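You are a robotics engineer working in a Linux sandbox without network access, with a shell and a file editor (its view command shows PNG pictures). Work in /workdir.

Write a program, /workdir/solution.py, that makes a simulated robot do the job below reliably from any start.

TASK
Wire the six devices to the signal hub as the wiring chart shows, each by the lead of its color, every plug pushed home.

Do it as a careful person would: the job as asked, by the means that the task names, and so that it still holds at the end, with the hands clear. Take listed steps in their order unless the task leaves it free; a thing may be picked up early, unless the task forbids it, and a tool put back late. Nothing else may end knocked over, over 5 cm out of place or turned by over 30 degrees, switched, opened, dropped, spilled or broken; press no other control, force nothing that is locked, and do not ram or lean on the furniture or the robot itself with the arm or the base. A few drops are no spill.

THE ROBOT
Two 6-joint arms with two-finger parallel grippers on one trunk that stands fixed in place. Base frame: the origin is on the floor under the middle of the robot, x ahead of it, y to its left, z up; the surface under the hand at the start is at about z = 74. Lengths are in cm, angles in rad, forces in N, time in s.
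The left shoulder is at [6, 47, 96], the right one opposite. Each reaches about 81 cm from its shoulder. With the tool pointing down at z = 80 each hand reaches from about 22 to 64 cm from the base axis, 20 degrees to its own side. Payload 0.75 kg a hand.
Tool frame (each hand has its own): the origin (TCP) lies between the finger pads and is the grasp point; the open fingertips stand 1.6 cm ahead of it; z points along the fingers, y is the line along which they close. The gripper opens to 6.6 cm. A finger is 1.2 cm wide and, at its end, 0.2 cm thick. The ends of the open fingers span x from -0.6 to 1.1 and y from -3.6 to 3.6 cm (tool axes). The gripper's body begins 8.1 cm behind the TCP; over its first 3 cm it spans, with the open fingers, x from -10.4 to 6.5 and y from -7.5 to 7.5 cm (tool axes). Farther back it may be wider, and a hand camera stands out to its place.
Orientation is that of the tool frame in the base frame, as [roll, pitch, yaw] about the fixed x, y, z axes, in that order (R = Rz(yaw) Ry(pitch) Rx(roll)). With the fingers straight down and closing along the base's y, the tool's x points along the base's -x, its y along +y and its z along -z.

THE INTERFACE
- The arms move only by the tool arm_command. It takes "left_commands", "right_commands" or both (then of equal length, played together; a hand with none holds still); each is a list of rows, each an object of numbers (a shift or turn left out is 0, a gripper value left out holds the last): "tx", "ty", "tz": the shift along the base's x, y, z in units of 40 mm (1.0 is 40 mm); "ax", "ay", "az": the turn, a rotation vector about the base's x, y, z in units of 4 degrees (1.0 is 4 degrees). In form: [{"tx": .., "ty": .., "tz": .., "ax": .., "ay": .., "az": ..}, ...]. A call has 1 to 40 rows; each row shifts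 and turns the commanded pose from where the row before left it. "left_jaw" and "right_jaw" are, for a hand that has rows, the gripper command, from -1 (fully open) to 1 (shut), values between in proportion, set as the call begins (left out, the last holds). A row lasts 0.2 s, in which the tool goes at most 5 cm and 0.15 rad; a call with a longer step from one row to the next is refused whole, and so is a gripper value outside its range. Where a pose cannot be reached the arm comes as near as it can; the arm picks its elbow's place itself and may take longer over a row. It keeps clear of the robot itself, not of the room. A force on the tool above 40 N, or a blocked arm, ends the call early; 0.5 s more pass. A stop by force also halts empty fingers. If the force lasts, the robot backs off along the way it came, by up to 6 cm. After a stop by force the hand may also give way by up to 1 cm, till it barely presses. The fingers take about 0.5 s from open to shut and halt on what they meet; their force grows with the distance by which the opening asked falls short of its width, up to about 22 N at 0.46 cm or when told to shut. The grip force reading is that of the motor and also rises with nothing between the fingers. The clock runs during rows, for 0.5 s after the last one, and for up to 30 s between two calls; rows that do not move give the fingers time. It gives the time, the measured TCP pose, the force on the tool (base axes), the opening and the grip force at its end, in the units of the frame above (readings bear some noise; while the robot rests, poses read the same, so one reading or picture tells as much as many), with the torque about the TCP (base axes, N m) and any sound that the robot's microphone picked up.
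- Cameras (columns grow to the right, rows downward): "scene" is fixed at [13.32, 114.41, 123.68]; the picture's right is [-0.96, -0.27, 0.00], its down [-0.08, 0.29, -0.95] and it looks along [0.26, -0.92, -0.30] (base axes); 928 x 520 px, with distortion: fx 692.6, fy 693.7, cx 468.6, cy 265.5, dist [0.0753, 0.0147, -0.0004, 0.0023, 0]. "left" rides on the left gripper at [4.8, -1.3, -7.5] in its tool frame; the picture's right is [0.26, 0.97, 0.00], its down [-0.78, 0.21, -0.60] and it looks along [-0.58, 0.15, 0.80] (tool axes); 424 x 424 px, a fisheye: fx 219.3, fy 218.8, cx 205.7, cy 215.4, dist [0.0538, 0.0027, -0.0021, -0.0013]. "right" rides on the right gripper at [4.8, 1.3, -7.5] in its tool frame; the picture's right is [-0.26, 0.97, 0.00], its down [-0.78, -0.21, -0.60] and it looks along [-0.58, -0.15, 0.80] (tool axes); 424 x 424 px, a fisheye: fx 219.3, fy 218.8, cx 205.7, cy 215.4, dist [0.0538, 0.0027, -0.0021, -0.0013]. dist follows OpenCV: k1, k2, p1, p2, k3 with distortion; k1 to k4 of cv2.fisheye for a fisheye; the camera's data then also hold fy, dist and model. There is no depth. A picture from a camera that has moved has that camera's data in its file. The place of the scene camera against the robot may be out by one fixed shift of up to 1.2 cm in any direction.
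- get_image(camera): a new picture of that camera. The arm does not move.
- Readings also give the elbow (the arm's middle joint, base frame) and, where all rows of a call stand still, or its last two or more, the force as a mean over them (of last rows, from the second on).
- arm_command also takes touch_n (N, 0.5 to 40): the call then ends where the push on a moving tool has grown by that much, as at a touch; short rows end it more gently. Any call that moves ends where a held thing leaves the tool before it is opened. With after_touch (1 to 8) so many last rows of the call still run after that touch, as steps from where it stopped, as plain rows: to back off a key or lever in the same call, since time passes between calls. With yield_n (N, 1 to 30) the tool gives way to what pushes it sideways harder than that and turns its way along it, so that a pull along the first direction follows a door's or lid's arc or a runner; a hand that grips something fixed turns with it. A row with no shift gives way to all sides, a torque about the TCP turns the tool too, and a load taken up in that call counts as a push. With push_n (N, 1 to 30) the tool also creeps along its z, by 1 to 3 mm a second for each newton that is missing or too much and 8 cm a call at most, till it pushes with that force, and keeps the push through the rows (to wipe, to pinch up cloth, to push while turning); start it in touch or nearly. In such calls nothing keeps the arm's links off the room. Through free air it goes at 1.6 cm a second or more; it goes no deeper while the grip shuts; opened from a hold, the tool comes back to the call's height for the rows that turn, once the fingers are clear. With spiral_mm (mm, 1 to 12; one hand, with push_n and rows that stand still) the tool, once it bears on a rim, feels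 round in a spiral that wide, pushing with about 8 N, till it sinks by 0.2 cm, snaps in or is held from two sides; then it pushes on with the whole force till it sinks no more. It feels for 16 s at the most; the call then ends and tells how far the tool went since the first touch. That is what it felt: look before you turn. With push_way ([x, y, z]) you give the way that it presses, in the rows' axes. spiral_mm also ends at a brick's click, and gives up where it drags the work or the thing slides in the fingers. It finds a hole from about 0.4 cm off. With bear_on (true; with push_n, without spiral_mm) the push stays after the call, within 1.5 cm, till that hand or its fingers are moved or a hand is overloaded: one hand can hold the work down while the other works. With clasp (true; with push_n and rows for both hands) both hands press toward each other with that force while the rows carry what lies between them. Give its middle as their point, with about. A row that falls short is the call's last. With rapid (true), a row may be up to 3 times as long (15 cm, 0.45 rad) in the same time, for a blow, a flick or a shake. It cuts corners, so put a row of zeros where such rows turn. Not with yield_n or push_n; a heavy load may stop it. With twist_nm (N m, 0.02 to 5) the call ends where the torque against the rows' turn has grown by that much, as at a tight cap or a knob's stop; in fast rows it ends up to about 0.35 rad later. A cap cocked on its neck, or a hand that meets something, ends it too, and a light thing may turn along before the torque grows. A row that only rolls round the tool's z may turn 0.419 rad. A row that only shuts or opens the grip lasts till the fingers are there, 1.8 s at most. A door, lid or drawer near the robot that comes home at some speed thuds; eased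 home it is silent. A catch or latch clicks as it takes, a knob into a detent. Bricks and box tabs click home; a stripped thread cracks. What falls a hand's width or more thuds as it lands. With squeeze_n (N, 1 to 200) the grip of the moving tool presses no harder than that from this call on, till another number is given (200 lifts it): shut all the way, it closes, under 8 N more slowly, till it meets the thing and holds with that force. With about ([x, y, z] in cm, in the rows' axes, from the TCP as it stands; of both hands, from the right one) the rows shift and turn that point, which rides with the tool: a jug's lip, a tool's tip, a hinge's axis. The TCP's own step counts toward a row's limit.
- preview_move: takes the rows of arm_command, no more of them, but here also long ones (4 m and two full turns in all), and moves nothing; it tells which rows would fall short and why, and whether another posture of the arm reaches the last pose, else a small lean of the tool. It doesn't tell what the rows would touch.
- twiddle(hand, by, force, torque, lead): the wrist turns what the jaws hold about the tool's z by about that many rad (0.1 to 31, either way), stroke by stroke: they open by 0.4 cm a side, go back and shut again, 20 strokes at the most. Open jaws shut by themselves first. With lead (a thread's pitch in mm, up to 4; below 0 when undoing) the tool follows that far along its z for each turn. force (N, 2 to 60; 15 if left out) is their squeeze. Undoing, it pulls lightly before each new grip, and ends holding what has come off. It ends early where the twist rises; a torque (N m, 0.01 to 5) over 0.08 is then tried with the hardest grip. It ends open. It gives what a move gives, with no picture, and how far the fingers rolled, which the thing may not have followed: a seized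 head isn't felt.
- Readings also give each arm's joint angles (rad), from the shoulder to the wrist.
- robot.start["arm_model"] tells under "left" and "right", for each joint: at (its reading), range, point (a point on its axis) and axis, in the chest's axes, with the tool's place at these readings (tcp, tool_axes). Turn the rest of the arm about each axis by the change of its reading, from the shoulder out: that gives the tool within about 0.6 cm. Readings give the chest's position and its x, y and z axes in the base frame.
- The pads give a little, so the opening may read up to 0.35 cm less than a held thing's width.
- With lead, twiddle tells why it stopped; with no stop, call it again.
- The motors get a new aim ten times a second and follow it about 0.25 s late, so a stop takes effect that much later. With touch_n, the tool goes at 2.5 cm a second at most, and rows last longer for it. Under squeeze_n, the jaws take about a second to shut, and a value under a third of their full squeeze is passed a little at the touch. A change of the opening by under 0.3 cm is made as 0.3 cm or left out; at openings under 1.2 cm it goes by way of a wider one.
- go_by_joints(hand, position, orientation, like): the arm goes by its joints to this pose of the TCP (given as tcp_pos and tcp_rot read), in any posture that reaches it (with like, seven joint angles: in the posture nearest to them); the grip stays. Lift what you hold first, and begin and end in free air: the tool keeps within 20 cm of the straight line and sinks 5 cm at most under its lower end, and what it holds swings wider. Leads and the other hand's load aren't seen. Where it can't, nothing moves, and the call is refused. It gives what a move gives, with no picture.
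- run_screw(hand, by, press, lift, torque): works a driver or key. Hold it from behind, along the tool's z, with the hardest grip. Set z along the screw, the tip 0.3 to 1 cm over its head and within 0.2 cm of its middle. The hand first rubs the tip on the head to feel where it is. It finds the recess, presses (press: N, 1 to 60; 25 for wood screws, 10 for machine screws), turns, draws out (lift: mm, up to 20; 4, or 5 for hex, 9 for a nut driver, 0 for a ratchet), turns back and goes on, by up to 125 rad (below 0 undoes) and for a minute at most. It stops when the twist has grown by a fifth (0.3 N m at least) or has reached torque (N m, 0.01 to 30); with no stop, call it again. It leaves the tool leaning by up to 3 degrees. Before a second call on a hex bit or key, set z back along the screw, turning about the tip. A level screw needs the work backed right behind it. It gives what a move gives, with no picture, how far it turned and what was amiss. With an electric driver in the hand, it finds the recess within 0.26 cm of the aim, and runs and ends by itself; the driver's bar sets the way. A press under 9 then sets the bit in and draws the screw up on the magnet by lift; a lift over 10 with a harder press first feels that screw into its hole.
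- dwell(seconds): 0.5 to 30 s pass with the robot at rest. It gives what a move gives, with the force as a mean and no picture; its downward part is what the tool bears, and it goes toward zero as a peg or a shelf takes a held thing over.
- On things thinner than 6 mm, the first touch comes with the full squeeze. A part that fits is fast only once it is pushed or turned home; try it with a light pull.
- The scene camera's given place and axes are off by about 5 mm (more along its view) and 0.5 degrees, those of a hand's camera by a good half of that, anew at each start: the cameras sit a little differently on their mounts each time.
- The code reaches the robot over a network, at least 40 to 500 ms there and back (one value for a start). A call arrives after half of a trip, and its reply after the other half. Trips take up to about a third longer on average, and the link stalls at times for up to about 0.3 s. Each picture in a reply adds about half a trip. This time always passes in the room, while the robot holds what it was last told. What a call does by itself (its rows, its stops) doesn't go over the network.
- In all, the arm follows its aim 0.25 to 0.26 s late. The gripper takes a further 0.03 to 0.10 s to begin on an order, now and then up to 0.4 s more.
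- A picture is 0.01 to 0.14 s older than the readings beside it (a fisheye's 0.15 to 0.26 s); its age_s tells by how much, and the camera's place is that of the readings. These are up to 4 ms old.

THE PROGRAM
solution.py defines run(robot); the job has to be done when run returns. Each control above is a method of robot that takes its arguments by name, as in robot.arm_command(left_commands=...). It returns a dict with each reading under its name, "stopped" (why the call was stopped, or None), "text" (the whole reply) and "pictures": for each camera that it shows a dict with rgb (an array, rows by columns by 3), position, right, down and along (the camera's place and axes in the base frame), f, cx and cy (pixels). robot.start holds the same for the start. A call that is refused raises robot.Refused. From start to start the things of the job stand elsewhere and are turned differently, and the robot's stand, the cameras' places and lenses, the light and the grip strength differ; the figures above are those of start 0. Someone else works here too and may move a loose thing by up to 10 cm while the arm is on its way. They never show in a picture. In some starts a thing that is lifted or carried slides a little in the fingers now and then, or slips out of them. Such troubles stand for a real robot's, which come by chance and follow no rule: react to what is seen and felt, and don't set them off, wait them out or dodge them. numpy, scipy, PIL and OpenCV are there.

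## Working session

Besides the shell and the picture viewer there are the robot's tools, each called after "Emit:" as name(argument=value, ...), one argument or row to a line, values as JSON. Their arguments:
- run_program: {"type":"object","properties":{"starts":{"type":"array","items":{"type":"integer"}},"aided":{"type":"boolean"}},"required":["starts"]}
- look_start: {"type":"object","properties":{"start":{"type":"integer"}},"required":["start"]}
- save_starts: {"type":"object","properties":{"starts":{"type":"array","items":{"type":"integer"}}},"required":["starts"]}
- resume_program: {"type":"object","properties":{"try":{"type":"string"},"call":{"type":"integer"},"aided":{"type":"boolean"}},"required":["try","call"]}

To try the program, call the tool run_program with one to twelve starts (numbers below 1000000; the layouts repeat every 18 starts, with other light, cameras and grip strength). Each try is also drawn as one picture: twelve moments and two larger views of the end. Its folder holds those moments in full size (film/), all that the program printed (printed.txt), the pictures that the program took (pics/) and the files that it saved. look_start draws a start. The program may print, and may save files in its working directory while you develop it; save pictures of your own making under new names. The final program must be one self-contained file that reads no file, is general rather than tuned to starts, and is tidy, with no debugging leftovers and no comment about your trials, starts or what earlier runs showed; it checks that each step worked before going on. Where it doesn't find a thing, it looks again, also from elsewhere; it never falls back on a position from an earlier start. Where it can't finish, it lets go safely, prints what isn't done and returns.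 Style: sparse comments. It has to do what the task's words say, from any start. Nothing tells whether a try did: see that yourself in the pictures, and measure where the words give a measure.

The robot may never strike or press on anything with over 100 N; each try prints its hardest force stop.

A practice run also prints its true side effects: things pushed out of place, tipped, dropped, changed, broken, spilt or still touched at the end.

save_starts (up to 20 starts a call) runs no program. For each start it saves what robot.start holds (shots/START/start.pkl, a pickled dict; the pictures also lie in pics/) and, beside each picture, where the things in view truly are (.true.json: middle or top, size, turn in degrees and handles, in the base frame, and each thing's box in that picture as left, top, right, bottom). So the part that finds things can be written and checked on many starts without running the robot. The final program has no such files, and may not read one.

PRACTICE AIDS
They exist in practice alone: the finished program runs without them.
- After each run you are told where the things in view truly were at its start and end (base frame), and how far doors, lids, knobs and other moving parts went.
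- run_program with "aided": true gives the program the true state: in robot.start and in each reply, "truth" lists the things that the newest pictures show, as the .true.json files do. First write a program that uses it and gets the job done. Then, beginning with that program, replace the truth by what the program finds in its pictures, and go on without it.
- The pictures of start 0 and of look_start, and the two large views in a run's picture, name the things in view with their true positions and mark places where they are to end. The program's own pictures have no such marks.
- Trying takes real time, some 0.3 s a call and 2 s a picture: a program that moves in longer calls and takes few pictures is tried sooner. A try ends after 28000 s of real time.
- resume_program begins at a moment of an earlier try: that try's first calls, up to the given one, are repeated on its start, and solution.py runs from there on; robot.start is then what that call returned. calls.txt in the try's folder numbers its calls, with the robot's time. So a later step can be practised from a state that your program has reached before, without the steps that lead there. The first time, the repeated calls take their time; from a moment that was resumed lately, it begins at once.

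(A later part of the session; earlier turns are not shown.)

View /workdir/tmp/m.png

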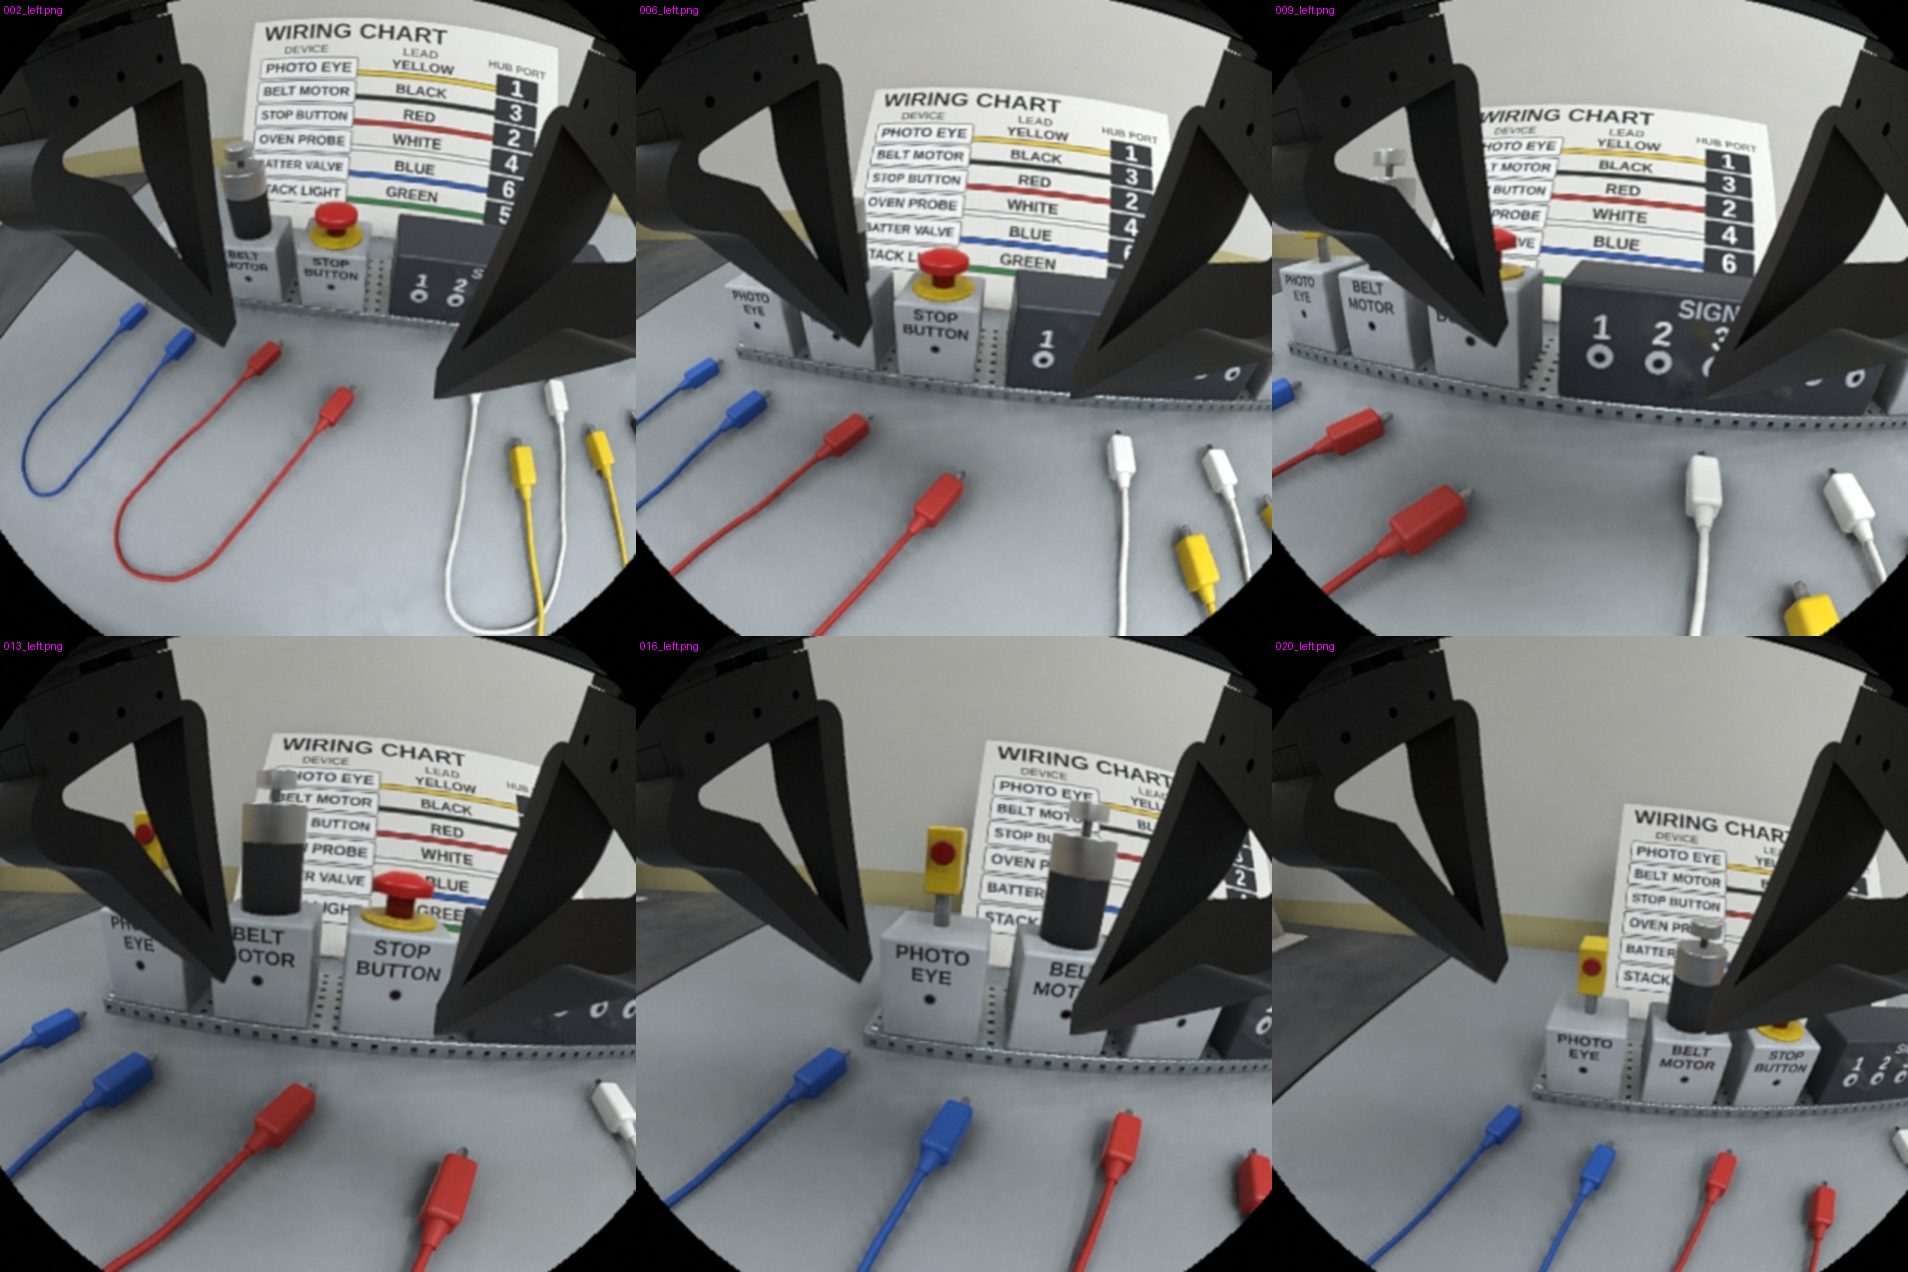

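```bash
cd /workdir; cat > dev.py <<'E'
import numpy as np, json, pickle, time, cv2
from scipy.spatial.transform import Rotation as Rot
np.set_printoptions(precision=3,suppress=True,linewidth=200)
def pose(r,h):
    return np.array(r[h+'_tcp_pos']), Rot.from_euler('xyz', r[h+'_tcp_rot'])
def tool(yaw,tilt,roll=0):
    return Rot.from_euler('z',yaw,degrees=True)*Rot.from_euler('x',roll,degrees=True)*Rot.from_euler('y',-tilt,degrees=True)*Rot.from_matrix(np.diag([-1.,1,-1]))
def rows(p0,R0,p1,R1,step=3.0,n=None):
    d=np.array(p1,float)-p0; w=(R1*R0.inv()).as_rotvec()
    n=n or int(max(1,np.ceil(np.linalg.norm(d)/step),np.ceil(np.linalg.norm(w)/0.12)))
    a=np.degrees(w)/4/n; t=d/4/n
    return [dict(tx=t[0],ty=t[1],tz=t[2],ax=a[0],ay=a[1],az=a[2])]*n
def sh(d,n=1):
    t=np.array(d,float)/4/n
    return [dict(tx=t[0],ty=t[1],tz=t[2])]*n
def load(f):
    d=json.load(open(f[:-4]+'.json')); d['rgb']=cv2.imread(f)[...,::-1].copy(); return d
class Cam:
    def __init__(s,d):
        s.d=d; s.p=np.array(d['position'],float)
        M=np.array([d['right'],d['down'],d['along']],float).T
        u,_,v=np.linalg.svd(M); s.R=u@v
        s.f=np.array([d['f'],d.get('fy',d['f'])]); s.c=np.array([d['cx'],d['cy']]); s.k=np.array(d['dist'],float); s.fish=d['model']=='fisheye'
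        s.rgb=d.get('rgb')
    def projc(s,X):
        X=np.asarray(X,float)
        if s.fish:
            r=np.hypot(X[...,0],X[...,1])+1e-12; t=np.arctan2(r,X[...,2]); t2=t*t; k=s.k
            td=t*(1+t2*(k[0]+t2*(k[1]+t2*(k[2]+t2*k[3]))))
            return X[...,:2]*(td/r)[...,None]*s.f+s.c
        x=X[...,0]/X[...,2]; y=X[...,1]/X[...,2]; r2=x*x+y*y; k=s.k
        g=1+r2*(k[0]+r2*(k[1]+r2*k[4]))
        return np.stack([x*g+2*k[2]*x*y+k[3]*(r2+2*x*x), y*g+k[2]*(r2+2*y*y)+2*k[3]*x*y],-1)*s.f+s.c
    def proj(s,X): return s.projc((np.asarray(X,float)-s.p)@s.R)
    def rayc(s,uv):
        uv=np.asarray(uv,float); m=(uv-s.c)/s.f
        if s.fish:
            td=np.hypot(m[...,0],m[...,1])+1e-12; t=td.copy(); k=s.k
            for _ in range(12):
                t2=t*t; t=td/(1+t2*(k[0]+t2*(k[1]+t2*(k[2]+t2*k[3]))))
            return np.concatenate([m*(np.sin(t)/td)[...,None],np.cos(t)[...,None]],-1)
        x=m.copy()
        for _ in range(12):
            x=x+(uv-s.projc(np.concatenate([x,np.ones(x.shape[:-1]+(1,))],-1)))/s.f
        v=np.concatenate([x,np.ones(x.shape[:-1]+(1,))],-1); return v/np.linalg.norm(v,axis=-1,keepdims=True)
    def ray(s,uv): return s.rayc(uv)@s.R.T
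    def hit(s,uv,z):
        d=s.ray(uv); return s.p+d*((z-s.p[2])/d[...,2])[...,None]
class Kin:
    def __init__(s,m,chest):
        i=[0,1,3,4,5,6]
        s.q0=np.array(m['at'])[i]; s.pt=np.array(m['point'])[i]+chest; s.ax=np.array(m['axis'])[i]; s.ax/=np.linalg.norm(s.ax,axis=1)[:,None]
        s.p0=np.array(m['tcp'])+chest; s.R0=Rot.from_matrix(np.array(m['tool_axes']).T).as_matrix(); s.rng=np.array(m['range'])[i]
    def fk(s,q):
        R=np.eye(3); t=np.zeros(3); A=[];P=[]
        for i in range(6):
            A.append(R@s.ax[i]); P.append(R@s.pt[i]+t)
            Ri=Rot.from_rotvec(s.ax[i]*(q[i]-s.q0[i])).as_matrix()
            t=t+R@(s.pt[i]-Ri@s.pt[i]); R=R@Ri
        p=R@s.p0+t; A=np.array(A); P=np.array(P)
        return p,Rot.from_matrix(R@s.R0),np.vstack([np.cross(A,p-P).T,A.T])
    def ik(s,p,R,q):
        q=np.array(q,float)
        for _ in range(60):
            p0,R0,J=s.fk(q); e=np.r_[p-p0,20*(R*R0.inv()).as_rotvec()]; J=J*np.array([1,1,1,20,20,20])[:,None]
            if np.linalg.norm(e)<1e-4: break
            dq=np.linalg.solve(J.T@J+0.05*np.eye(6),J.T@e); q+=dq*min(1,0.3/np.abs(dq).max())
        return q,np.linalg.norm(e)
def J6(r,h): return np.array(r[h+'_joint angles'])[[0,1,3,4,5,6]]
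E
cat > solution.py <<'E'
import sys; sys.path.insert(0,'/workdir')
from dev import *
def run(robot):
    r=robot.start; log=[]
    K=Kin(r['arm_model']['left'],np.array(r['chest position']))
    h='left'
    p0,R0=pose(r,h)
    pc=np.array([44,12,84.]); Rc=tool(0,35)
    def do(rw,tag,**k):
        nonlocal r
        t=time.time()
        r=robot.arm_command(left_commands=rw,**k)
        p,R=pose(r,h); q=J6(r,h); qc,_=K.ik(pc,Rc,q); qm,_=K.ik(p,R,q)
        print(tag,'cmd',pc,'err',p-pc,np.degrees((R*Rc.inv()).as_rotvec()).round(1),'dq',((qm-qc)*1000).round(1),'F',r['left_force'],r['time'],round(time.time()-t,1),r['stopped'])
        log.append((pc.copy(),r))
    do(rows(p0,R0,pc,Rc),'go')
    do([{}],'rest'); do([{}]*5,'rest')
    for ax in range(3):
        for s in [1]*5+[-1]*9+[1]*4:
            d=np.zeros(3); d[ax]=0.2*s; pc=pc+d
            do(sh(d),'step')
    pickle.dump(log,open('log.pkl','wb'))
E
```

```text
(no output)
```

Emit:
run_program(
  starts=[0,1],
)

```text
start 0: the program ran to its end; ended at 66 s after 57 calls; force stops 0; side effects: none; picture: runs/004_start0/film.png
truly, at the start (base frame, cm): yellow lead middle [27.2, -10.6, 74.4]; yellow plug middle [38.4, -4.9, 74.7], turned -86.0 degrees; yellow plug middle [39.9, -13.1, 74.7], turned -81.0 degrees; black lead middle [31.7, -27.6, 74.3]; black plug middle [41.6, -19.6, 74.7], turned -70.0 degrees; black plug middle [44.4, -27.1, 74.7], turned -70.0 degrees; red lead middle [33.2, 19.4, 74.3]; red plug middle [45.7, 17.6, 74.7], turned -117.0 degrees; red plug middle [42.1, 10.4, 74.7], turned -117.0 degrees; white lead middle [33.8, -3.9, 74.3]; white plug middle [46.4, -1.5, 74.7], turned -97.0 degrees; white plug middle [45.0, -9.4, 74.7], turned -92.0 degrees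; blue lead middle [35.6, 33.9, 74.3]; blue plug middle [48.3, 34.1, 74.7], turned -108.0 degrees; blue plug middle [45.8, 26.4, 74.7], turned -108.0 degrees; green lead middle [34.6, -37.2, 74.3]
truly, at the end (base frame, cm): yellow lead middle [27.2, -10.6, 74.4]; yellow plug middle [38.4, -4.9, 74.7], turned -86.0 degrees; yellow plug middle [39.9, -13.1, 74.7], turned -81.0 degrees; black lead middle [31.7, -27.6, 74.3]; black plug middle [41.6, -19.6, 74.7], turned -70.0 degrees; black plug middle [44.4, -27.1, 74.7], turned -70.0 degrees; red lead middle [33.2, 19.4, 74.3]; red plug middle [45.7, 17.6, 74.7], turned -117.0 degrees; red plug middle [42.1, 10.4, 74.7], turned -117.0 degrees; white lead middle [33.8, -3.9, 74.3]; white plug middle [46.4, -1.5, 74.7], turned -97.0 degrees; white plug middle [45.0, -9.4, 74.7], turned -92.0 degrees; blue lead middle [35.6, 33.9, 74.3]; blue plug middle [48.3, 34.1, 74.7], turned -108.0 degrees; blue plug middle [45.8, 26.4, 74.7], turned -108.0 degrees; green lead middle [34.6, -37.2, 74.3]
.2  -0.65] [ 0.1  0.5 -0.7] dq [  0.5   0.4  22.7  -6.3 -21.1   4.6] F [3.9, -5.2, -4.1] 47.0 0.7 None
step cmd [44.  12.  84.4] err [-0.45  0.26 -0.85] [ 0.2  0.6 -0.9] dq [ -0.1   3.1  25.2  -7.7 -24.3   4.2] F [4.2, -6.1, -4.7] 48.1 0.7 None
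step cmd [44.  12.  84.6] err [-0.5   0.3  -0.88] [ 0.4  0.6 -0.8] dq [  1.    3.1  26.3  -9.  -21.6   5. ] F [2.2, -4.5, -4.4] 49.2 0.8 None
step cmd [44.  12.  84.8] err [-0.48  0.33 -0.88] [ 0.3  0.6 -0.9] dq [ -0.3   1.9  28.5  -9.3 -25.    4.5] F [3.8, -6.2, -5.1] 50.2 0.6 None
step cmd [44. 12. 85.] err [-0.54  0.43 -1.03] [ 0.6  0.8 -0.7] dq [  0.2   4.3  28.8  -7.5 -20.5   4.8] F [1.0, -2.9, -5.5] 51.3 1.2 None
step cmd [44.  12.  84.8] err [-0.53  0.42 -0.8 ] [ 0.5  0.7 -0.8] dq [  0.2  -0.7  29.4  -6.7 -19.5   2.2] F [1.6, -3.5, -3.2] 52.4 0.6 None
step cmd [44.  12.  84.6] err [-0.46  0.33 -0.55] [ 0.4  0.6 -1. ] dq [ -0.6  -4.3  26.   -1.6 -18.8  -8. ] F [1.3, -2.2, -1.6] 53.6 0.9 None
step cmd [44.  12.  84.4] err [-0.41  0.27 -0.31] [ 0.3  0.4 -1. ] dq [ -0.   -8.   24.6  -3.4 -17.1  -6.8] F [1.1, -1.9, -0.4] 54.7 1.0 None
step cmd [44.  12.  84.2] err [-0.37  0.21 -0.07] [-0.   0.2 -1. ] dq [  0.1 -12.8  25.3  -5.7 -18.8  -4.3] F [0.9, -0.8, 0.5] 55.8 1.1 None
step cmd [44. 12. 84.] err [-0.31  0.13  0.14] [-0.3  0.1 -1. ] dq [ -0.6 -15.9  22.7  -1.8 -18.8  -8. ] F [0.9, -0.5, 1.5] 56.9 1.6 None
step cmd [44.  12.  83.8] err [-0.28  0.1   0.32] [-0.4 -0.  -1. ] dq [ -0.7 -19.3  22.3  -1.5 -18.2  -8.3] F [-0.2, 0.7, 2.6] 58.1 0.9 None
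step cmd [44.  12.  83.6] err [-0.27  0.09  0.45] [-0.5 -0.2 -0.9] dq [ -0.  -21.9  23.2  -5.  -17.6  -2.5] F [1.5, -1.2, 4.0] 59.3 1.4 None
step cmd [44.  12.  83.4] err [-0.26  0.13  0.39] [-0.5 -0.1 -1. ] dq [ -1.2 -21.4  24.5  -5.1 -19.6  -5.9] F [0.2, 0.1, 3.1] 60.4 1.2 None
step cmd [44.  12.  83.2] err [-0.24  0.08  0.45] [-0.4 -0.2 -1. ] dq [ -0.2 -21.   21.6  -4.7 -16.5  -6.5] F [0.3, -0.2, 3.2] 61.5 1.1 None
step cmd [44.  12.  83.4] err [-0.25  0.1   0.21] [-0.4 -0.1 -0.9] dq [ -0.5 -16.3  22.7  -8.5 -19.9  -0.3] F [0.4, -1.3, 1.5] 62.6 1.6 None
step cmd [44.  12.  83.6] err [-0.27  0.15 -0.05] [-0.4 -0.  -0.9] dq [ -0.9 -11.6  24.  -10.9 -22.6   4.8] F [0.7, -1.3, -0.4] 63.7 0.8 None
step cmd [44.  12.  83.8] err [-0.35  0.21 -0.28] [-0.2  0.2 -0.7] dq [ -0.4  -7.7  24.5  -8.7 -21.1   5.4] F [0.5, -1.0, -1.6] 64.8 1.1 None
step cmd [44. 12. 84.] err [-0.39  0.31 -0.51] [ 0.   0.4 -0.7] dq [ -1.1  -4.5  26.8  -9.  -22.3   5.9] F [-0.2, 0.0, -2.7] 66.0 1.4 None

start 1: the program ran to its end; ended at 47 s after 57 calls; force stops 0; side effects: none; picture: runs/004_start1/film.png
truly, at the start (base frame, cm): yellow lead middle [27.6, -6.1, 74.4]; yellow plug middle [40.3, -6.3, 74.7], turned -109.0 degrees; yellow plug middle [37.6, -13.8, 74.8], turned -110.0 degrees; black lead middle [35.4, -12.7, 74.3]; black plug middle [48.0, -11.5, 74.7], turned -103.0 degrees; black plug middle [46.2, -19.3, 74.7], turned -103.0 degrees; red lead middle [30.6, 15.2, 74.3]; red plug middle [42.9, 19.5, 74.7], turned -86.0 degrees; red plug middle [42.4, 12.4, 74.7], turned -84.0 degrees; white lead middle [33.0, 5.0, 74.3]; white plug middle [45.4, 6.3, 74.7], turned -103.0 degrees; white plug middle [44.1, -1.2, 74.7], turned -106.0 degrees; blue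 lead middle [27.2, 31.3, 74.3]; blue plug middle [39.8, 32.4, 74.7], turned -103.0 degrees; blue plug middle [38.0, 24.6, 74.7], turned -103.0 degrees; green lead middle [33.9, -30.4, 74.3]
truly, at the end (base frame, cm): yellow lead middle [27.6, -6.1, 74.4]; yellow plug middle [40.3, -6.3, 74.7], turned -109.0 degrees; yellow plug middle [37.6, -13.8, 74.8], turned -110.0 degrees; black lead middle [35.4, -12.7, 74.3]; black plug middle [48.0, -11.5, 74.7], turned -103.0 degrees; black plug middle [46.2, -19.3, 74.7], turned -103.0 degrees; red lead middle [30.6, 15.2, 74.3]; red plug middle [42.9, 19.5, 74.7], turned -86.0 degrees; red plug middle [42.4, 12.4, 74.7], turned -84.0 degrees; white lead middle [33.0, 5.0, 74.3]; white plug middle [45.4, 6.3, 74.7], turned -103.0 degrees; white plug middle [44.1, -1.2, 74.7], turned -106.0 degrees; blue lead middle [27.2, 31.3, 74.3]; blue plug middle [39.8, 32.4, 74.7], turned -103.0 degrees; blue plug middle [38.0, 24.6, 74.7], turned -103.0 degrees; green lead middle [33.9, -30.4, 74.3]
14 -0.64] [ 0.3  0.4 -0.8] dq [  4.2   1.2  21.7  -9.8 -16.3   7. ] F [4.4, -6.0, -3.8] 33.7 0.9 None
step cmd [44.  12.  84.4] err [-0.52  0.18 -0.8 ] [ 0.4  0.5 -0.7] dq [  4.    4.1  22.1  -9.6 -16.6   8.1] F [4.4, -6.0, -4.0] 34.5 0.5 None
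step cmd [44.  12.  84.6] err [-0.53  0.27 -0.86] [ 0.6  0.6 -0.8] dq [  3.    4.2  23.4  -7.7 -15.8   4. ] F [2.7, -4.5, -3.7] 35.3 0.4 None
step cmd [44.  12.  84.8] err [-0.53  0.31 -0.91] [ 0.7  0.6 -0.7] dq [  3.    5.1  23.9  -9.  -14.7   5.6] F [2.6, -4.4, -4.6] 36.1 0.5 None
step cmd [44. 12. 85.] err [-0.55  0.31 -0.9 ] [ 0.7  0.6 -0.7] dq [  3.4   4.4  24.5  -8.9 -14.6   5.8] F [2.7, -3.8, -5.2] 36.9 0.5 None
step cmd [44.  12.  84.8] err [-0.52  0.35 -0.65] [ 0.7  0.6 -0.6] dq [  2.4  -0.6  23.4  -3.5 -10.2  -1.2] F [2.8, -4.2, -3.0] 37.6 0.4 None
step cmd [44.  12.  84.6] err [-0.46  0.25 -0.41] [ 0.5  0.4 -0.8] dq [  2.6  -4.4  22.1  -5.  -11.5  -2.9] F [2.2, -3.4, -1.4] 38.4 0.4 None
step cmd [44.  12.  84.4] err [-0.43  0.21 -0.19] [ 0.3  0.3 -0.9] dq [  1.9  -8.9  21.7  -1.7 -11.9  -7.4] F [1.4, -2.8, 0.2] 39.2 1.0 None
step cmd [44.  12.  84.2] err [-0.4   0.15  0.05] [ 0.1  0.1 -1. ] dq [  2.3 -13.7  22.4  -4.1 -13.   -5.4] F [1.5, -3.3, 1.1] 40.0 0.4 None
step cmd [44. 12. 84.] err [-0.37  0.14  0.27] [-0.1 -0.  -0.8] dq [  2.4 -17.7  21.4  -2.8 -10.   -4.5] F [0.6, -0.7, 2.0] 40.8 0.4 None
step cmd [44.  12.  83.8] err [-0.29  0.05  0.5 ] [-0.4 -0.3 -0.9] dq [  2.  -21.7  21.6  -7.  -13.7  -1.6] F [1.2, -1.9, 2.7] 41.6 0.6 None
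step cmd [44.  12.  83.6] err [-0.28  0.05  0.56] [-0.4 -0.3 -0.7] dq [  2.5 -21.9  19.6  -5.2  -9.7  -2.1] F [2.1, -1.4, 3.6] 42.4 0.7 None
step cmd [44.  12.  83.4] err [-0.3   0.09  0.47] [-0.3 -0.2 -0.8] dq [  1.9 -20.9  20.5  -3.9 -10.4  -4.2] F [0.0, -0.1, 2.9] 43.2 0.4 None
step cmd [44.  12.  83.2] err [-0.3   0.05  0.51] [-0.3 -0.2 -0.9] dq [  2.1 -21.3  19.7  -2.8 -10.6  -7.1] F [0.2, -0.6, 2.7] 44.0 0.4 None
step cmd [44.  12.  83.4] err [-0.32  0.09  0.2 ] [-0.2 -0.2 -0.9] dq [  2.3 -15.5  22.  -10.6 -14.6   2.1] F [-0.4, -0.7, 1.4] 44.7 1.1 None
step cmd [44.  12.  83.6] err [-0.35  0.16 -0.03] [-0.1 -0.  -0.7] dq [  2.1 -11.1  22.2 -10.1 -13.9   6. ] F [0.5, -1.4, -0.2] 45.5 0.7 None
step cmd [44.  12.  83.8] err [-0.37  0.22 -0.27] [ 0.1  0.1 -0.6] dq [  1.9  -6.4  22.6 -11.8 -14.3   9.5] F [1.7, -2.5, -1.6] 46.3 0.7 None
step cmd [44. 12. 84.] err [-0.45  0.31 -0.52] [ 0.4  0.4 -0.6] dq [  1.8  -2.6  23.7  -8.5 -13.3   4.9] F [1.7, -2.0, -3.7] 47.1 0.7 None
```

```bash
cd /workdir; ls -l --time-style=full-iso runs/00[45]*/; cat runs/004*/printed.txt
```

```text
runs/004_start0/:
total 1176
-rw-r--r-- 1 agent agent    1239 1970-01-01 00:00:00.000000000 +0000 calls.txt
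drwxr-xr-x 2 agent agent    4096 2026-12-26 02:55:19.848555322 +0000 film
-rw-r--r-- 1 agent agent 1069391 1970-01-01 00:00:00.000000000 +0000 film.png
-rw-r--r-- 1 agent agent  105982 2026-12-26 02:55:11.345794851 +0000 log.pkl
drwxr-xr-x 2 agent agent    4096 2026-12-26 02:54:19.934217476 +0000 pics
-rw-r--r-- 1 agent agent    8023 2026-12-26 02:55:11.344555011 +0000 printed.txt
-rw-r--r-- 1 agent agent     893 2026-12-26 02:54:19.388921088 +0000 solution.py

runs/004_start1/:
total 1116
-rw-r--r-- 1 agent agent    1236 1970-01-01 00:00:00.000000000 +0000 calls.txt
drwxr-xr-x 2 agent agent    4096 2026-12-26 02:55:04.324554755 +0000 film
-rw-r--r-- 1 agent agent 1011453 1970-01-01 00:00:00.000000000 +0000 film.png
-rw-r--r-- 1 agent agent  105755 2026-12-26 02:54:55.943037839 +0000 log.pkl
drwxr-xr-x 2 agent agent    4096 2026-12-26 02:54:18.995064272 +0000 pics
-rw-r--r-- 1 agent agent    8015 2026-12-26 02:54:55.940554448 +0000 printed.txt
-rw-r--r-- 1 agent agent     893 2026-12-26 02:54:18.455198764 +0000 solution.py
go cmd [44. 12. 84.] err [-0.34  0.13  0.5 ] [-0.6  0.1 -0.8] dq [ -0.9 -24.9  24.    5.7 -16.7 -11.8] F [0.3, -1.4, 3.7] 2.7 1.9 None
rest cmd [44. 12. 84.] err [-0.28  0.12  0.49] [-0.6 -0.2 -1. ] dq [ -0.9 -24.4  25.8  -4.5 -20.3  -5.2] F [0.7, -0.3, 3.3] 3.8 0.6 None
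rest cmd [44. 12. 84.] err [-0.3   0.14  0.45] [-0.5 -0.1 -1. ] dq [ -0.5 -23.4  25.4  -3.5 -18.4  -5.5] F [-0.4, -1.4, 3.4] 5.7 0.8 None
step cmd [44.2 12.  84. ] err [-0.53  0.19  0.15] [-0.3 -0.  -0.9] dq [  3.2 -20.8  32.2  -9.6 -19.8   5. ] F [-4.0, 4.7, 2.0] 6.8 1.2 None
step cmd [44.4 12.  84. ] err [-0.63  0.31  0.04] [-0.3  0.2 -0.8] dq [  3.  -21.6  37.1  -8.5 -20.4   7.4] F [-5.7, 5.6, 1.8] 7.9 0.6 None
step cmd [44.6 12.  84. ] err [-0.59  0.3   0.01] [-0.2  0.2 -0.8] dq [  2.6 -19.9  35.2  -8.3 -19.6   5.2] F [-6.2, 5.7, 1.3] 9.0 0.6 None
step cmd [44.8 12.  84. ] err [-0.66  0.36 -0.01] [-0.2  0.2 -0.8] dq [  2.9 -21.9  39.7 -10.6 -21.2   8.4] F [-6.6, 6.2, 2.0] 10.1 0.6 None
step cmd [45. 12. 84.] err [-0.57  0.34  0.03] [-0.2  0.2 -0.8] dq [  1.5 -20.9  36.3  -8.  -20.3   4.1] F [-5.1, 6.0, 1.4] 11.3 0.6 None
step cmd [44.8 12.  84. ] err [-0.36  0.33  0.  ] [-0.2  0.2 -0.8] dq [ -2.1 -16.7  29.8  -5.7 -20.7  -1.7] F [-3.4, 3.6, 1.7] 12.4 1.0 None
step cmd [44.6 12.  84. ] err [-0.14  0.33  0.01] [-0.2  0.1 -0.7] dq [ -5.4 -13.   22.9  -4.4 -19.4  -5.2] F [1.3, -0.6, 0.9] 13.5 0.6 None
step cmd [44.4 12.  84. ] err [-0.    0.26  0.02] [-0.3  0.1 -0.7] dq [ -7.4 -10.3  17.4  -1.6 -20.5  -8.7] F [1.6, -2.6, 0.9] 14.6 0.8 None
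step cmd [44.2 12.  84. ] err [ 0.01  0.27 -0.12] [-0.2  0.2 -0.7] dq [ -7.8  -6.7  15.7  -0.5 -20.  -10.7] F [4.9, -4.0, 0.7] 15.7 0.5 None
step cmd [44. 12. 84.] err [-0.07  0.36 -0.36] [ 0.1  0.4 -0.7] dq [ -7.3  -3.2  17.9  -1.6 -19.4  -8.5] F [5.3, -4.8, -0.9] 16.8 0.6 None
step cmd [43.8 12.  84. ] err [-0.13  0.43 -0.5 ] [ 0.2  0.4 -0.6] dq [ -6.9  -1.8  20.9  -4.4 -20.1  -4. ] F [5.6, -6.2, -2.7] 17.9 1.2 None
step cmd [43.6 12.  84. ] err [-0.04  0.38 -0.53] [ 0.2  0.5 -0.7] dq [ -8.5   0.8  16.8  -1.4 -21.2  -9.9] F [4.6, -5.4, -3.0] 19.1 0.8 None
step cmd [43.4 12.  84. ] err [-0.13  0.46 -0.75] [ 0.4  0.6 -0.6] dq [ -7.3   4.3  19.   -3.9 -19.8  -5.2] F [5.8, -6.6, -3.1] 20.2 0.8 None
step cmd [43.2 12.  84. ] err [-0.14  0.44 -0.71] [ 0.4  0.6 -0.6] dq [ -6.8   3.7  18.4  -2.9 -18.7  -6.1] F [6.1, -6.9, -4.2] 21.4 0.8 None
step cmd [43.4 12.  84. ] err [-0.37  0.43 -0.7 ] [ 0.4  0.6 -0.7] dq [ -2.7  -0.2  25.3  -5.7 -19.5  -0.9] F [1.4, -4.0, -2.7] 22.5 0.8 None
step cmd [43.6 12.  84. ] err [-0.57  0.42 -0.69] [ 0.4  0.6 -0.7] dq [  1.1  -3.3  30.5  -7.8 -18.9   4.9] F [0.9, -0.5, -4.3] 23.7 1.3 None
step cmd [43.8 12.  84. ] err [-0.69  0.41 -0.64] [ 0.4  0.6 -0.7] dq [  3.4  -6.   33.4  -8.  -17.6   7. ] F [-2.9, 2.6, -1.9] 24.8 0.8 None
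step cmd [44. 12. 84.] err [-0.63  0.39 -0.48] [ 0.3  0.5 -0.7] dq [  2.6  -8.9  32.9  -7.7 -17.7   6.2] F [-3.5, 3.5, -1.6] 25.9 0.8 None
step cmd [44.  12.2 84. ] err [-0.56  0.2  -0.45] [ 0.1  0.5 -0.7] dq [  3.1  -5.7  25.6  -3.8 -17.5   3.3] F [0.5, -2.6, -1.3] 27.0 0.8 None
step cmd [44.  12.4 84. ] err [-0.46  0.07 -0.42] [-0.   0.4 -0.6] dq [  3.5  -2.4  19.1  -4.2 -15.6   5. ] F [2.6, -5.0, -1.8] 28.1 0.6 None
step cmd [44.  12.6 84. ] err [-0.4   0.1  -0.59] [ 0.1  0.5 -0.6] dq [  1.8   2.2  16.9  -3.4 -16.5   3.3] F [4.3, -6.8, -3.3] 29.3 1.0 None
step cmd [44.  12.8 84. ] err [-0.5   0.1  -0.77] [ 0.4  0.7 -0.9] dq [  3.3   5.3  17.5  -2.5 -16.1  -2. ] F [4.4, -7.0, -3.2] 30.4 0.5 None
step cmd [44. 13. 84.] err [-0.5   0.13 -0.72] [ 0.4  0.6 -0.9] dq [  3.2   3.7  18.9  -4.1 -16.   -0.9] F [5.6, -7.5, -3.7] 31.5 0.5 None
step cmd [44.  12.8 84. ] err [-0.48  0.37 -0.72] [ 0.4  0.6 -0.9] dq [ -0.6  -0.7  27.3  -7.6 -20.8   0.4] F [0.3, -2.0, -3.6] 32.6 0.7 None
step cmd [44.  12.6 84. ] err [-0.46  0.61 -0.67] [ 0.5  0.6 -0.8] dq [ -3.6  -5.3  33.6  -9.2 -21.1   0.8] F [-2.1, 2.7, -3.0] 33.7 0.6 None
step cmd [44.  12.4 84. ] err [-0.35  0.67 -0.47] [ 0.3  0.4 -0.6] dq [ -5.4  -9.5  34.5 -12.3 -20.8   5.3] F [-2.5, 4.9, -1.3] 34.8 1.1 None
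step cmd [44.  12.2 84. ] err [-0.31  0.7  -0.27] [ 0.   0.4 -0.3] dq [ -7.  -14.4  34.9  -7.5 -20.4   4.8] F [-3.3, 5.5, -0.1] 36.0 0.6 None
step cmd [44. 12. 84.] err [-0.3   0.65 -0.07] [-0.2  0.2 -0.3] dq [ -6.3 -18.6  35.7  -8.8 -20.7   6.5] F [-4.9, 6.1, 0.7] 37.1 0.8 None
step cmd [44.  11.8 84. ] err [-0.21  0.67  0.01] [-0.3  0.1 -0.3] dq [ -7.9 -19.9  35.7 -10.4 -22.2   8.3] F [-4.5, 7.2, 1.4] 38.2 0.8 None
step cmd [44.  11.6 84. ] err [-0.27  0.64  0.01] [-0.3  0.2 -0.3] dq [ -6.8 -20.5  36.4  -8.7 -22.1   7.1] F [-5.1, 6.6, 1.2] 39.2 0.8 None
step cmd [44.  11.4 84. ] err [-0.27  0.68  0.  ] [-0.2  0.2 -0.2] dq [ -6.7 -20.4  36.6  -9.1 -20.3   7.6] F [-5.0, 7.3, 1.2] 40.3 1.0 None
step cmd [44.  11.2 84. ] err [-0.27  0.71 -0.03] [-0.3  0.1 -0.3] dq [ -7.1 -20.9  39.4 -12.4 -23.2  11. ] F [-4.7, 7.5, 0.7] 41.5 0.8 None
step cmd [44.  11.4 84. ] err [-0.26  0.49 -0.03] [-0.3  0.1 -0.4] dq [ -4.6 -16.7  31.4  -9.2 -20.3   7.2] F [-2.8, 2.8, 0.7] 42.5 0.8 None
step cmd [44.  11.6 84. ] err [-0.25  0.22 -0.03] [-0.4  0.1 -0.5] dq [ -1.7 -11.7  22.2  -5.5 -17.7   4.7] F [0.6, -1.5, 0.6] 43.6 1.0 None
step cmd [44.  11.8 84. ] err [-0.36  0.09 -0.21] [-0.3  0.3 -0.6] dq [  1.   -7.3  20.1  -3.  -18.3   3.6] F [3.3, -4.5, 0.0] 44.8 1.0 None
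step cmd [44. 12. 84.] err [-0.42  0.18 -0.45] [-0.   0.5 -0.7] dq [  0.4  -3.9  22.2  -1.9 -19.6  -0.3] F [3.8, -6.6, -2.6] 45.9 1.3 None
step cmd [44.  12.  84.2] err [-0.42  0.2  -0.65] [ 0.1  0.5 -0.7] dq [  0.5   0.4  22.7  -6.3 -21.1   4.6] F [3.9, -5.2, -4.1] 47.0 0.7 None
step cmd [44.  12.  84.4] err [-0.45  0.26 -0.85] [ 0.2  0.6 -0.9] dq [ -0.1   3.1  25.2  -7.7 -24.3   4.2] F [4.2, -6.1, -4.7] 48.1 0.7 None
step cmd [44.  12.  84.6] err [-0.5   0.3  -0.88] [ 0.4  0.6 -0.8] dq [  1.    3.1  26.3  -9.  -21.6   5. ] F [2.2, -4.5, -4.4] 49.2 0.8 None
step cmd [44.  12.  84.8] err [-0.48  0.33 -0.88] [ 0.3  0.6 -0.9] dq [ -0.3   1.9  28.5  -9.3 -25.    4.5] F [3.8, -6.2, -5.1] 50.2 0.6 None
step cmd [44. 12. 85.] err [-0.54  0.43 -1.03] [ 0.6  0.8 -0.7] dq [  0.2   4.3  28.8  -7.5 -20.5   4.8] F [1.0, -2.9, -5.5] 51.3 1.2 None
step cmd [44.  12.  84.8] err [-0.53  0.42 -0.8 ] [ 0.5  0.7 -0.8] dq [  0.2  -0.7  29.4  -6.7 -19.5   2.2] F [1.6, -3.5, -3.2] 52.4 0.6 None
step cmd [44.  12.  84.6] err [-0.46  0.33 -0.55] [ 0.4  0.6 -1. ] dq [ -0.6  -4.3  26.   -1.6 -18.8  -8. ] F [1.3, -2.2, -1.6] 53.6 0.9 None
step cmd [44.  12.  84.4] err [-0.41  0.27 -0.31] [ 0.3  0.4 -1. ] dq [ -0.   -8.   24.6  -3.4 -17.1  -6.8] F [1.1, -1.9, -0.4] 54.7 1.0 None
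step cmd [44.  12.  84.2] err [-0.37  0.21 -0.07] [-0.   0.2 -1. ] dq [  0.1 -12.8  25.3  -5.7 -18.8  -4.3] F [0.9, -0.8, 0.5] 55.8 1.1 None
step cmd [44. 12. 84.] err [-0.31  0.13  0.14] [-0.3  0.1 -1. ] dq [ -0.6 -15.9  22.7  -1.8 -18.8  -8. ] F [0.9, -0.5, 1.5] 56.9 1.6 None
step cmd [44.  12.  83.8] err [-0.28  0.1   0.32] [-0.4 -0.  -1. ] dq [ -0.7 -19.3  22.3  -1.5 -18.2  -8.3] F [-0.2, 0.7, 2.6] 58.1 0.9 None
step cmd [44.  12.  83.6] err [-0.27  0.09  0.45] [-0.5 -0.2 -0.9] dq [ -0.  -21.9  23.2  -5.  -17.6  -2.5] F [1.5, -1.2, 4.0] 59.3 1.4 None
step cmd [44.  12.  83.4] err [-0.26  0.13  0.39] [-0.5 -0.1 -1. ] dq [ -1.2 -21.4  24.5  -5.1 -19.6  -5.9] F [0.2, 0.1, 3.1] 60.4 1.2 None
step cmd [44.  12.  83.2] err [-0.24  0.08  0.45] [-0.4 -0.2 -1. ] dq [ -0.2 -21.   21.6  -4.7 -16.5  -6.5] F [0.3, -0.2, 3.2] 61.5 1.1 None
step cmd [44.  12.  83.4] err [-0.25  0.1   0.21] [-0.4 -0.1 -0.9] dq [ -0.5 -16.3  22.7  -8.5 -19.9  -0.3] F [0.4, -1.3, 1.5] 62.6 1.6 None
step cmd [44.  12.  83.6] err [-0.27  0.15 -0.05] [-0.4 -0.  -0.9] dq [ -0.9 -11.6  24.  -10.9 -22.6   4.8] F [0.7, -1.3, -0.4] 63.7 0.8 None
step cmd [44.  12.  83.8] err [-0.35  0.21 -0.28] [-0.2  0.2 -0.7] dq [ -0.4  -7.7  24.5  -8.7 -21.1   5.4] F [0.5, -1.0, -1.6] 64.8 1.1 None
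step cmd [44. 12. 84.] err [-0.39  0.31 -0.51] [ 0.   0.4 -0.7] dq [ -1.1  -4.5  26.8  -9.  -22.3   5.9] F [-0.2, 0.0, -2.7] 66.0 1.4 None
go cmd [44. 12. 84.] err [-0.26 -0.04  0.57] [-0.4  0.2 -0.6] dq [  1.2 -19.4  10.5  13.8  -4.7 -18.4] F [1.4, -1.5, 2.9] 2.2 2.0 None
rest cmd [44. 12. 84.] err [-0.21 -0.08  0.54] [-0.3 -0.  -0.8] dq [  1.4 -17.7   9.9   8.1  -6.5 -17.3] F [0.3, -2.1, 3.0] 3.0 0.7 None
rest cmd [44. 12. 84.] err [-0.23 -0.05  0.5 ] [-0.3 -0.  -0.8] dq [  1.4 -17.8  11.9   6.4  -7.8 -15.3] F [0.1, -2.2, 2.5] 4.5 1.3 None
step cmd [44.2 12.  84. ] err [-0.42 -0.01  0.36] [-0.2  0.1 -0.8] dq [  4.2 -18.   17.2   4.6  -7.7 -10.9] F [-3.3, 1.8, 2.9] 5.3 0.5 None
step cmd [44.4 12.  84. ] err [-0.51  0.16  0.27] [-0.   0.3 -0.7] dq [  3.4 -19.7  22.8   5.7  -7.4 -10.6] F [-4.5, 4.4, 1.7] 6.1 1.0 None
step cmd [44.6 12.  84. ] err [-0.59  0.3   0.09] [ 0.1  0.4 -0.6] dq [  3.  -19.1  28.4   3.   -9.2  -5.2] F [-4.9, 5.1, 1.1] 6.9 0.6 None
step cmd [44.8 12.  84. ] err [-0.66  0.31  0.  ] [ 0.2  0.4 -0.7] dq [  4.3 -18.3  30.7  -0.   -9.8  -2. ] F [-5.5, 5.5, 0.8] 7.7 0.6 None
step cmd [45. 12. 84.] err [-0.65  0.32  0.05] [ 0.2  0.5 -0.7] dq [  3.2 -19.6  30.    5.2  -9.4  -8.7] F [-5.3, 6.5, 1.3] 8.5 0.5 None
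step cmd [44.8 12.  84. ] err [-0.44  0.31  0.05] [ 0.2  0.5 -0.7] dq [ -0.4 -16.   23.4   8.2  -9.3 -15.4] F [-3.6, 2.9, 1.9] 9.3 0.5 None
step cmd [44.6 12.  84. ] err [-0.21  0.31  0.07] [ 0.1  0.3 -0.6] dq [ -3.2 -12.7  18.4   3.5  -9.8 -11.5] F [1.2, -0.8, 2.0] 10.1 0.6 None
step cmd [44.4 12.  84. ] err [-0.01  0.32  0.07] [ 0.   0.3 -0.4] dq [ -6.6  -9.3  11.9   6.2  -8.4 -14.5] F [2.9, -1.4, 1.1] 10.8 0.6 None
step cmd [44.2 12.  84. ] err [ 0.03  0.36 -0.1 ] [ 0.1  0.4 -0.4] dq [ -8.5  -6.   12.1   6.4 -11.8 -16.3] F [4.1, -3.1, 1.2] 11.6 1.0 None
step cmd [44. 12. 84.] err [ 0.    0.45 -0.26] [ 0.3  0.5 -0.3] dq [ -8.4  -3.   12.3   6.   -8.9 -14.4] F [3.4, -5.1, -1.0] 12.4 0.6 None
step cmd [43.8 12.  84. ] err [-0.02  0.49 -0.43] [ 0.4  0.6 -0.3] dq [ -8.9  -0.2  13.5   5.4 -11.  -14.3] F [4.1, -5.1, -2.6] 13.2 0.7 None
step cmd [43.6 12.  84. ] err [-0.04  0.48 -0.53] [ 0.5  0.7 -0.3] dq [ -8.2   2.6  12.1   5.5  -9.5 -13.1] F [5.3, -5.3, -2.5] 14.0 0.6 None
step cmd [43.4 12.  84. ] err [-0.07  0.58 -0.71] [ 0.6  0.6 -0.3] dq [ -8.3   4.4  17.   -2.5 -12.9  -4.7] F [6.2, -7.1, -3.2] 14.8 0.6 None
step cmd [43.2 12.  84. ] err [-0.04  0.5  -0.66] [ 0.5  0.4 -0.5] dq [ -7.7   3.7  18.2  -9.3 -17.3  -1.9] F [5.8, -6.6, -3.8] 15.6 0.6 None
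step cmd [43.4 12.  84. ] err [-0.25  0.5  -0.65] [ 0.5  0.4 -0.5] dq [ -3.8   0.3  24.1 -11.6 -16.8   4.3] F [3.5, -4.2, -4.9] 16.4 0.6 None
step cmd [43.6 12.  84. ] err [-0.47  0.5  -0.66] [ 0.6  0.5 -0.7] dq [ -0.5  -3.   29.6 -10.6 -16.5   3.9] F [-0.2, 0.4, -3.0] 17.2 1.0 None
step cmd [43.8 12.  84. ] err [-0.66  0.49 -0.64] [ 0.6  0.5 -0.7] dq [  3.3  -5.9  34.3 -12.3 -15.1   8.2] F [0.4, 0.7, -3.2] 17.9 0.6 None
step cmd [44. 12. 84.] err [-0.76  0.43 -0.56] [ 0.6  0.5 -0.9] dq [  5.3  -8.8  36.2 -11.3 -15.5   7. ] F [-3.4, 3.4, -2.4] 18.7 0.5 None
step cmd [44.  12.2 84. ] err [-0.59  0.29 -0.54] [ 0.4  0.4 -0.8] dq [  4.   -4.8  28.7 -11.2 -16.2   6.8] F [0.3, -2.0, -0.5] 19.5 0.5 None
step cmd [44.  12.4 84. ] err [-0.52  0.09 -0.49] [ 0.3  0.3 -0.8] dq [  5.7  -1.3  21.  -10.6 -13.9   6.7] F [3.3, -7.1, -3.0] 20.3 0.6 None
step cmd [44.  12.6 84. ] err [-0.49  0.14 -0.66] [ 0.5  0.4 -0.8] dq [  4.7   3.   19.5 -10.4 -13.4   5.3] F [5.9, -7.2, -3.5] 21.1 0.4 None
step cmd [44.  12.8 84. ] err [-0.44  0.08 -0.63] [ 0.4  0.4 -0.9] dq [  4.    3.6  17.2  -8.7 -14.5   2.6] F [4.6, -7.7, -2.3] 21.9 0.5 None
step cmd [44. 13. 84.] err [-0.44  0.11 -0.67] [ 0.5  0.5 -0.9] dq [  3.2   4.3  16.8  -5.8 -14.1  -1.9] F [5.6, -7.8, -4.0] 22.7 0.9 None
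step cmd [44.  12.8 84. ] err [-0.44  0.34 -0.67] [ 0.6  0.5 -0.9] dq [  0.5   0.4  23.8  -9.  -15.9  -0.2] F [1.6, -2.9, -4.4] 23.5 0.5 None
step cmd [44.  12.6 84. ] err [-0.43  0.57 -0.64] [ 0.6  0.5 -0.9] dq [ -2.6  -4.3  31.3 -11.4 -18.6   0.4] F [-0.8, 2.3, -2.4] 24.2 0.6 None
step cmd [44.  12.4 84. ] err [-0.41  0.75 -0.55] [ 0.6  0.4 -0.7] dq [ -4.5  -9.1  37.3 -15.6 -19.3   6. ] F [-2.0, 3.7, -2.0] 25.0 0.7 None
step cmd [44.  12.2 84. ] err [-0.31  0.85 -0.37] [ 0.4  0.3 -0.4] dq [ -7.2 -13.4  38.5 -15.5 -18.9   8.1] F [-3.2, 4.7, -1.8] 25.8 0.6 None
step cmd [44. 12. 84.] err [-0.28  0.79 -0.16] [ 0.2  0.2 -0.3] dq [ -7.3 -17.4  37.2 -11.7 -18.2   5.9] F [-3.8, 5.5, -0.1] 26.6 0.4 None
step cmd [44.  11.8 84. ] err [-0.26  0.82 -0.02] [-0.   0.1 -0.2] dq [ -7.9 -21.4  39.7 -13.1 -19.6   9.1] F [-4.3, 7.2, 0.1] 27.4 0.5 None
step cmd [44.  11.6 84. ] err [-0.23  0.81  0.06] [-0.1 -0.  -0.1] dq [ -7.6 -22.5  39.3 -14.7 -18.4  11.6] F [-5.0, 6.5, 1.9] 28.2 1.0 None
step cmd [44.  11.4 84. ] err [-0.18  0.8   0.02] [-0.1 -0.  -0.1] dq [ -8.3 -20.8  37.9 -14.8 -19.   11.2] F [-5.5, 7.2, 1.3] 29.0 0.5 None
step cmd [44.  11.2 84. ] err [-0.25  0.68  0.02] [-0.   0.1 -0.1] dq [ -5.6 -18.9  33.5  -9.4 -14.5   8.1] F [-4.0, 7.6, 0.6] 29.8 0.5 None
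step cmd [44.  11.4 84. ] err [-0.25  0.47  0.01] [-0.   0.1 -0.1] dq [ -2.7 -14.3  25.4  -6.5 -10.4   6.5] F [-1.2, 2.5, 0.7] 30.6 0.5 None
step cmd [44.  11.6 84. ] err [-0.23  0.2   0.01] [-0.2  0.1 -0.2] dq [-0.3 -9.7 16.8 -2.9 -9.4  3.9] F [1.8, -2.9, 0.4] 31.3 0.5 None
step cmd [44.  11.8 84. ] err [-0.36  0.11 -0.2 ] [ 0.1  0.2 -0.6] dq [  2.7  -5.5  16.9  -3.8 -10.5   1.7] F [4.0, -5.0, -1.5] 32.1 0.5 None
step cmd [44. 12. 84.] err [-0.51  0.1  -0.43] [ 0.3  0.4 -0.8] dq [  4.9  -2.4  19.5  -4.6 -11.9   0.9] F [3.5, -7.0, -2.8] 32.9 0.5 None
step cmd [44.  12.  84.2] err [-0.5   0.14 -0.64] [ 0.3  0.4 -0.8] dq [  4.2   1.2  21.7  -9.8 -16.3   7. ] F [4.4, -6.0, -3.8] 33.7 0.9 None
step cmd [44.  12.  84.4] err [-0.52  0.18 -0.8 ] [ 0.4  0.5 -0.7] dq [  4.    4.1  22.1  -9.6 -16.6   8.1] F [4.4, -6.0, -4.0] 34.5 0.5 None
step cmd [44.  12.  84.6] err [-0.53  0.27 -0.86] [ 0.6  0.6 -0.8] dq [  3.    4.2  23.4  -7.7 -15.8   4. ] F [2.7, -4.5, -3.7] 35.3 0.4 None
step cmd [44.  12.  84.8] err [-0.53  0.31 -0.91] [ 0.7  0.6 -0.7] dq [  3.    5.1  23.9  -9.  -14.7   5.6] F [2.6, -4.4, -4.6] 36.1 0.5 None
step cmd [44. 12. 85.] err [-0.55  0.31 -0.9 ] [ 0.7  0.6 -0.7] dq [  3.4   4.4  24.5  -8.9 -14.6   5.8] F [2.7, -3.8, -5.2] 36.9 0.5 None
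step cmd [44.  12.  84.8] err [-0.52  0.35 -0.65] [ 0.7  0.6 -0.6] dq [  2.4  -0.6  23.4  -3.5 -10.2  -1.2] F [2.8, -4.2, -3.0] 37.6 0.4 None
step cmd [44.  12.  84.6] err [-0.46  0.25 -0.41] [ 0.5  0.4 -0.8] dq [  2.6  -4.4  22.1  -5.  -11.5  -2.9] F [2.2, -3.4, -1.4] 38.4 0.4 None
step cmd [44.  12.  84.4] err [-0.43  0.21 -0.19] [ 0.3  0.3 -0.9] dq [  1.9  -8.9  21.7  -1.7 -11.9  -7.4] F [1.4, -2.8, 0.2] 39.2 1.0 None
step cmd [44.  12.  84.2] err [-0.4   0.15  0.05] [ 0.1  0.1 -1. ] dq [  2.3 -13.7  22.4  -4.1 -13.   -5.4] F [1.5, -3.3, 1.1] 40.0 0.4 None
step cmd [44. 12. 84.] err [-0.37  0.14  0.27] [-0.1 -0.  -0.8] dq [  2.4 -17.7  21.4  -2.8 -10.   -4.5] F [0.6, -0.7, 2.0] 40.8 0.4 None
step cmd [44.  12.  83.8] err [-0.29  0.05  0.5 ] [-0.4 -0.3 -0.9] dq [  2.  -21.7  21.6  -7.  -13.7  -1.6] F [1.2, -1.9, 2.7] 41.6 0.6 None
step cmd [44.  12.  83.6] err [-0.28  0.05  0.56] [-0.4 -0.3 -0.7] dq [  2.5 -21.9  19.6  -5.2  -9.7  -2.1] F [2.1, -1.4, 3.6] 42.4 0.7 None
step cmd [44.  12.  83.4] err [-0.3   0.09  0.47] [-0.3 -0.2 -0.8] dq [  1.9 -20.9  20.5  -3.9 -10.4  -4.2] F [0.0, -0.1, 2.9] 43.2 0.4 None
step cmd [44.  12.  83.2] err [-0.3   0.05  0.51] [-0.3 -0.2 -0.9] dq [  2.1 -21.3  19.7  -2.8 -10.6  -7.1] F [0.2, -0.6, 2.7] 44.0 0.4 None
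step cmd [44.  12.  83.4] err [-0.32  0.09  0.2 ] [-0.2 -0.2 -0.9] dq [  2.3 -15.5  22.  -10.6 -14.6   2.1] F [-0.4, -0.7, 1.4] 44.7 1.1 None
step cmd [44.  12.  83.6] err [-0.35  0.16 -0.03] [-0.1 -0.  -0.7] dq [  2.1 -11.1  22.2 -10.1 -13.9   6. ] F [0.5, -1.4, -0.2] 45.5 0.7 None
step cmd [44.  12.  83.8] err [-0.37  0.22 -0.27] [ 0.1  0.1 -0.6] dq [  1.9  -6.4  22.6 -11.8 -14.3   9.5] F [1.7, -2.5, -1.6] 46.3 0.7 None
step cmd [44. 12. 84.] err [-0.45  0.31 -0.52] [ 0.4  0.4 -0.6] dq [  1.8  -2.6  23.7  -8.5 -13.3   4.9] F [1.7, -2.0, -3.7] 47.1 0.7 None
```

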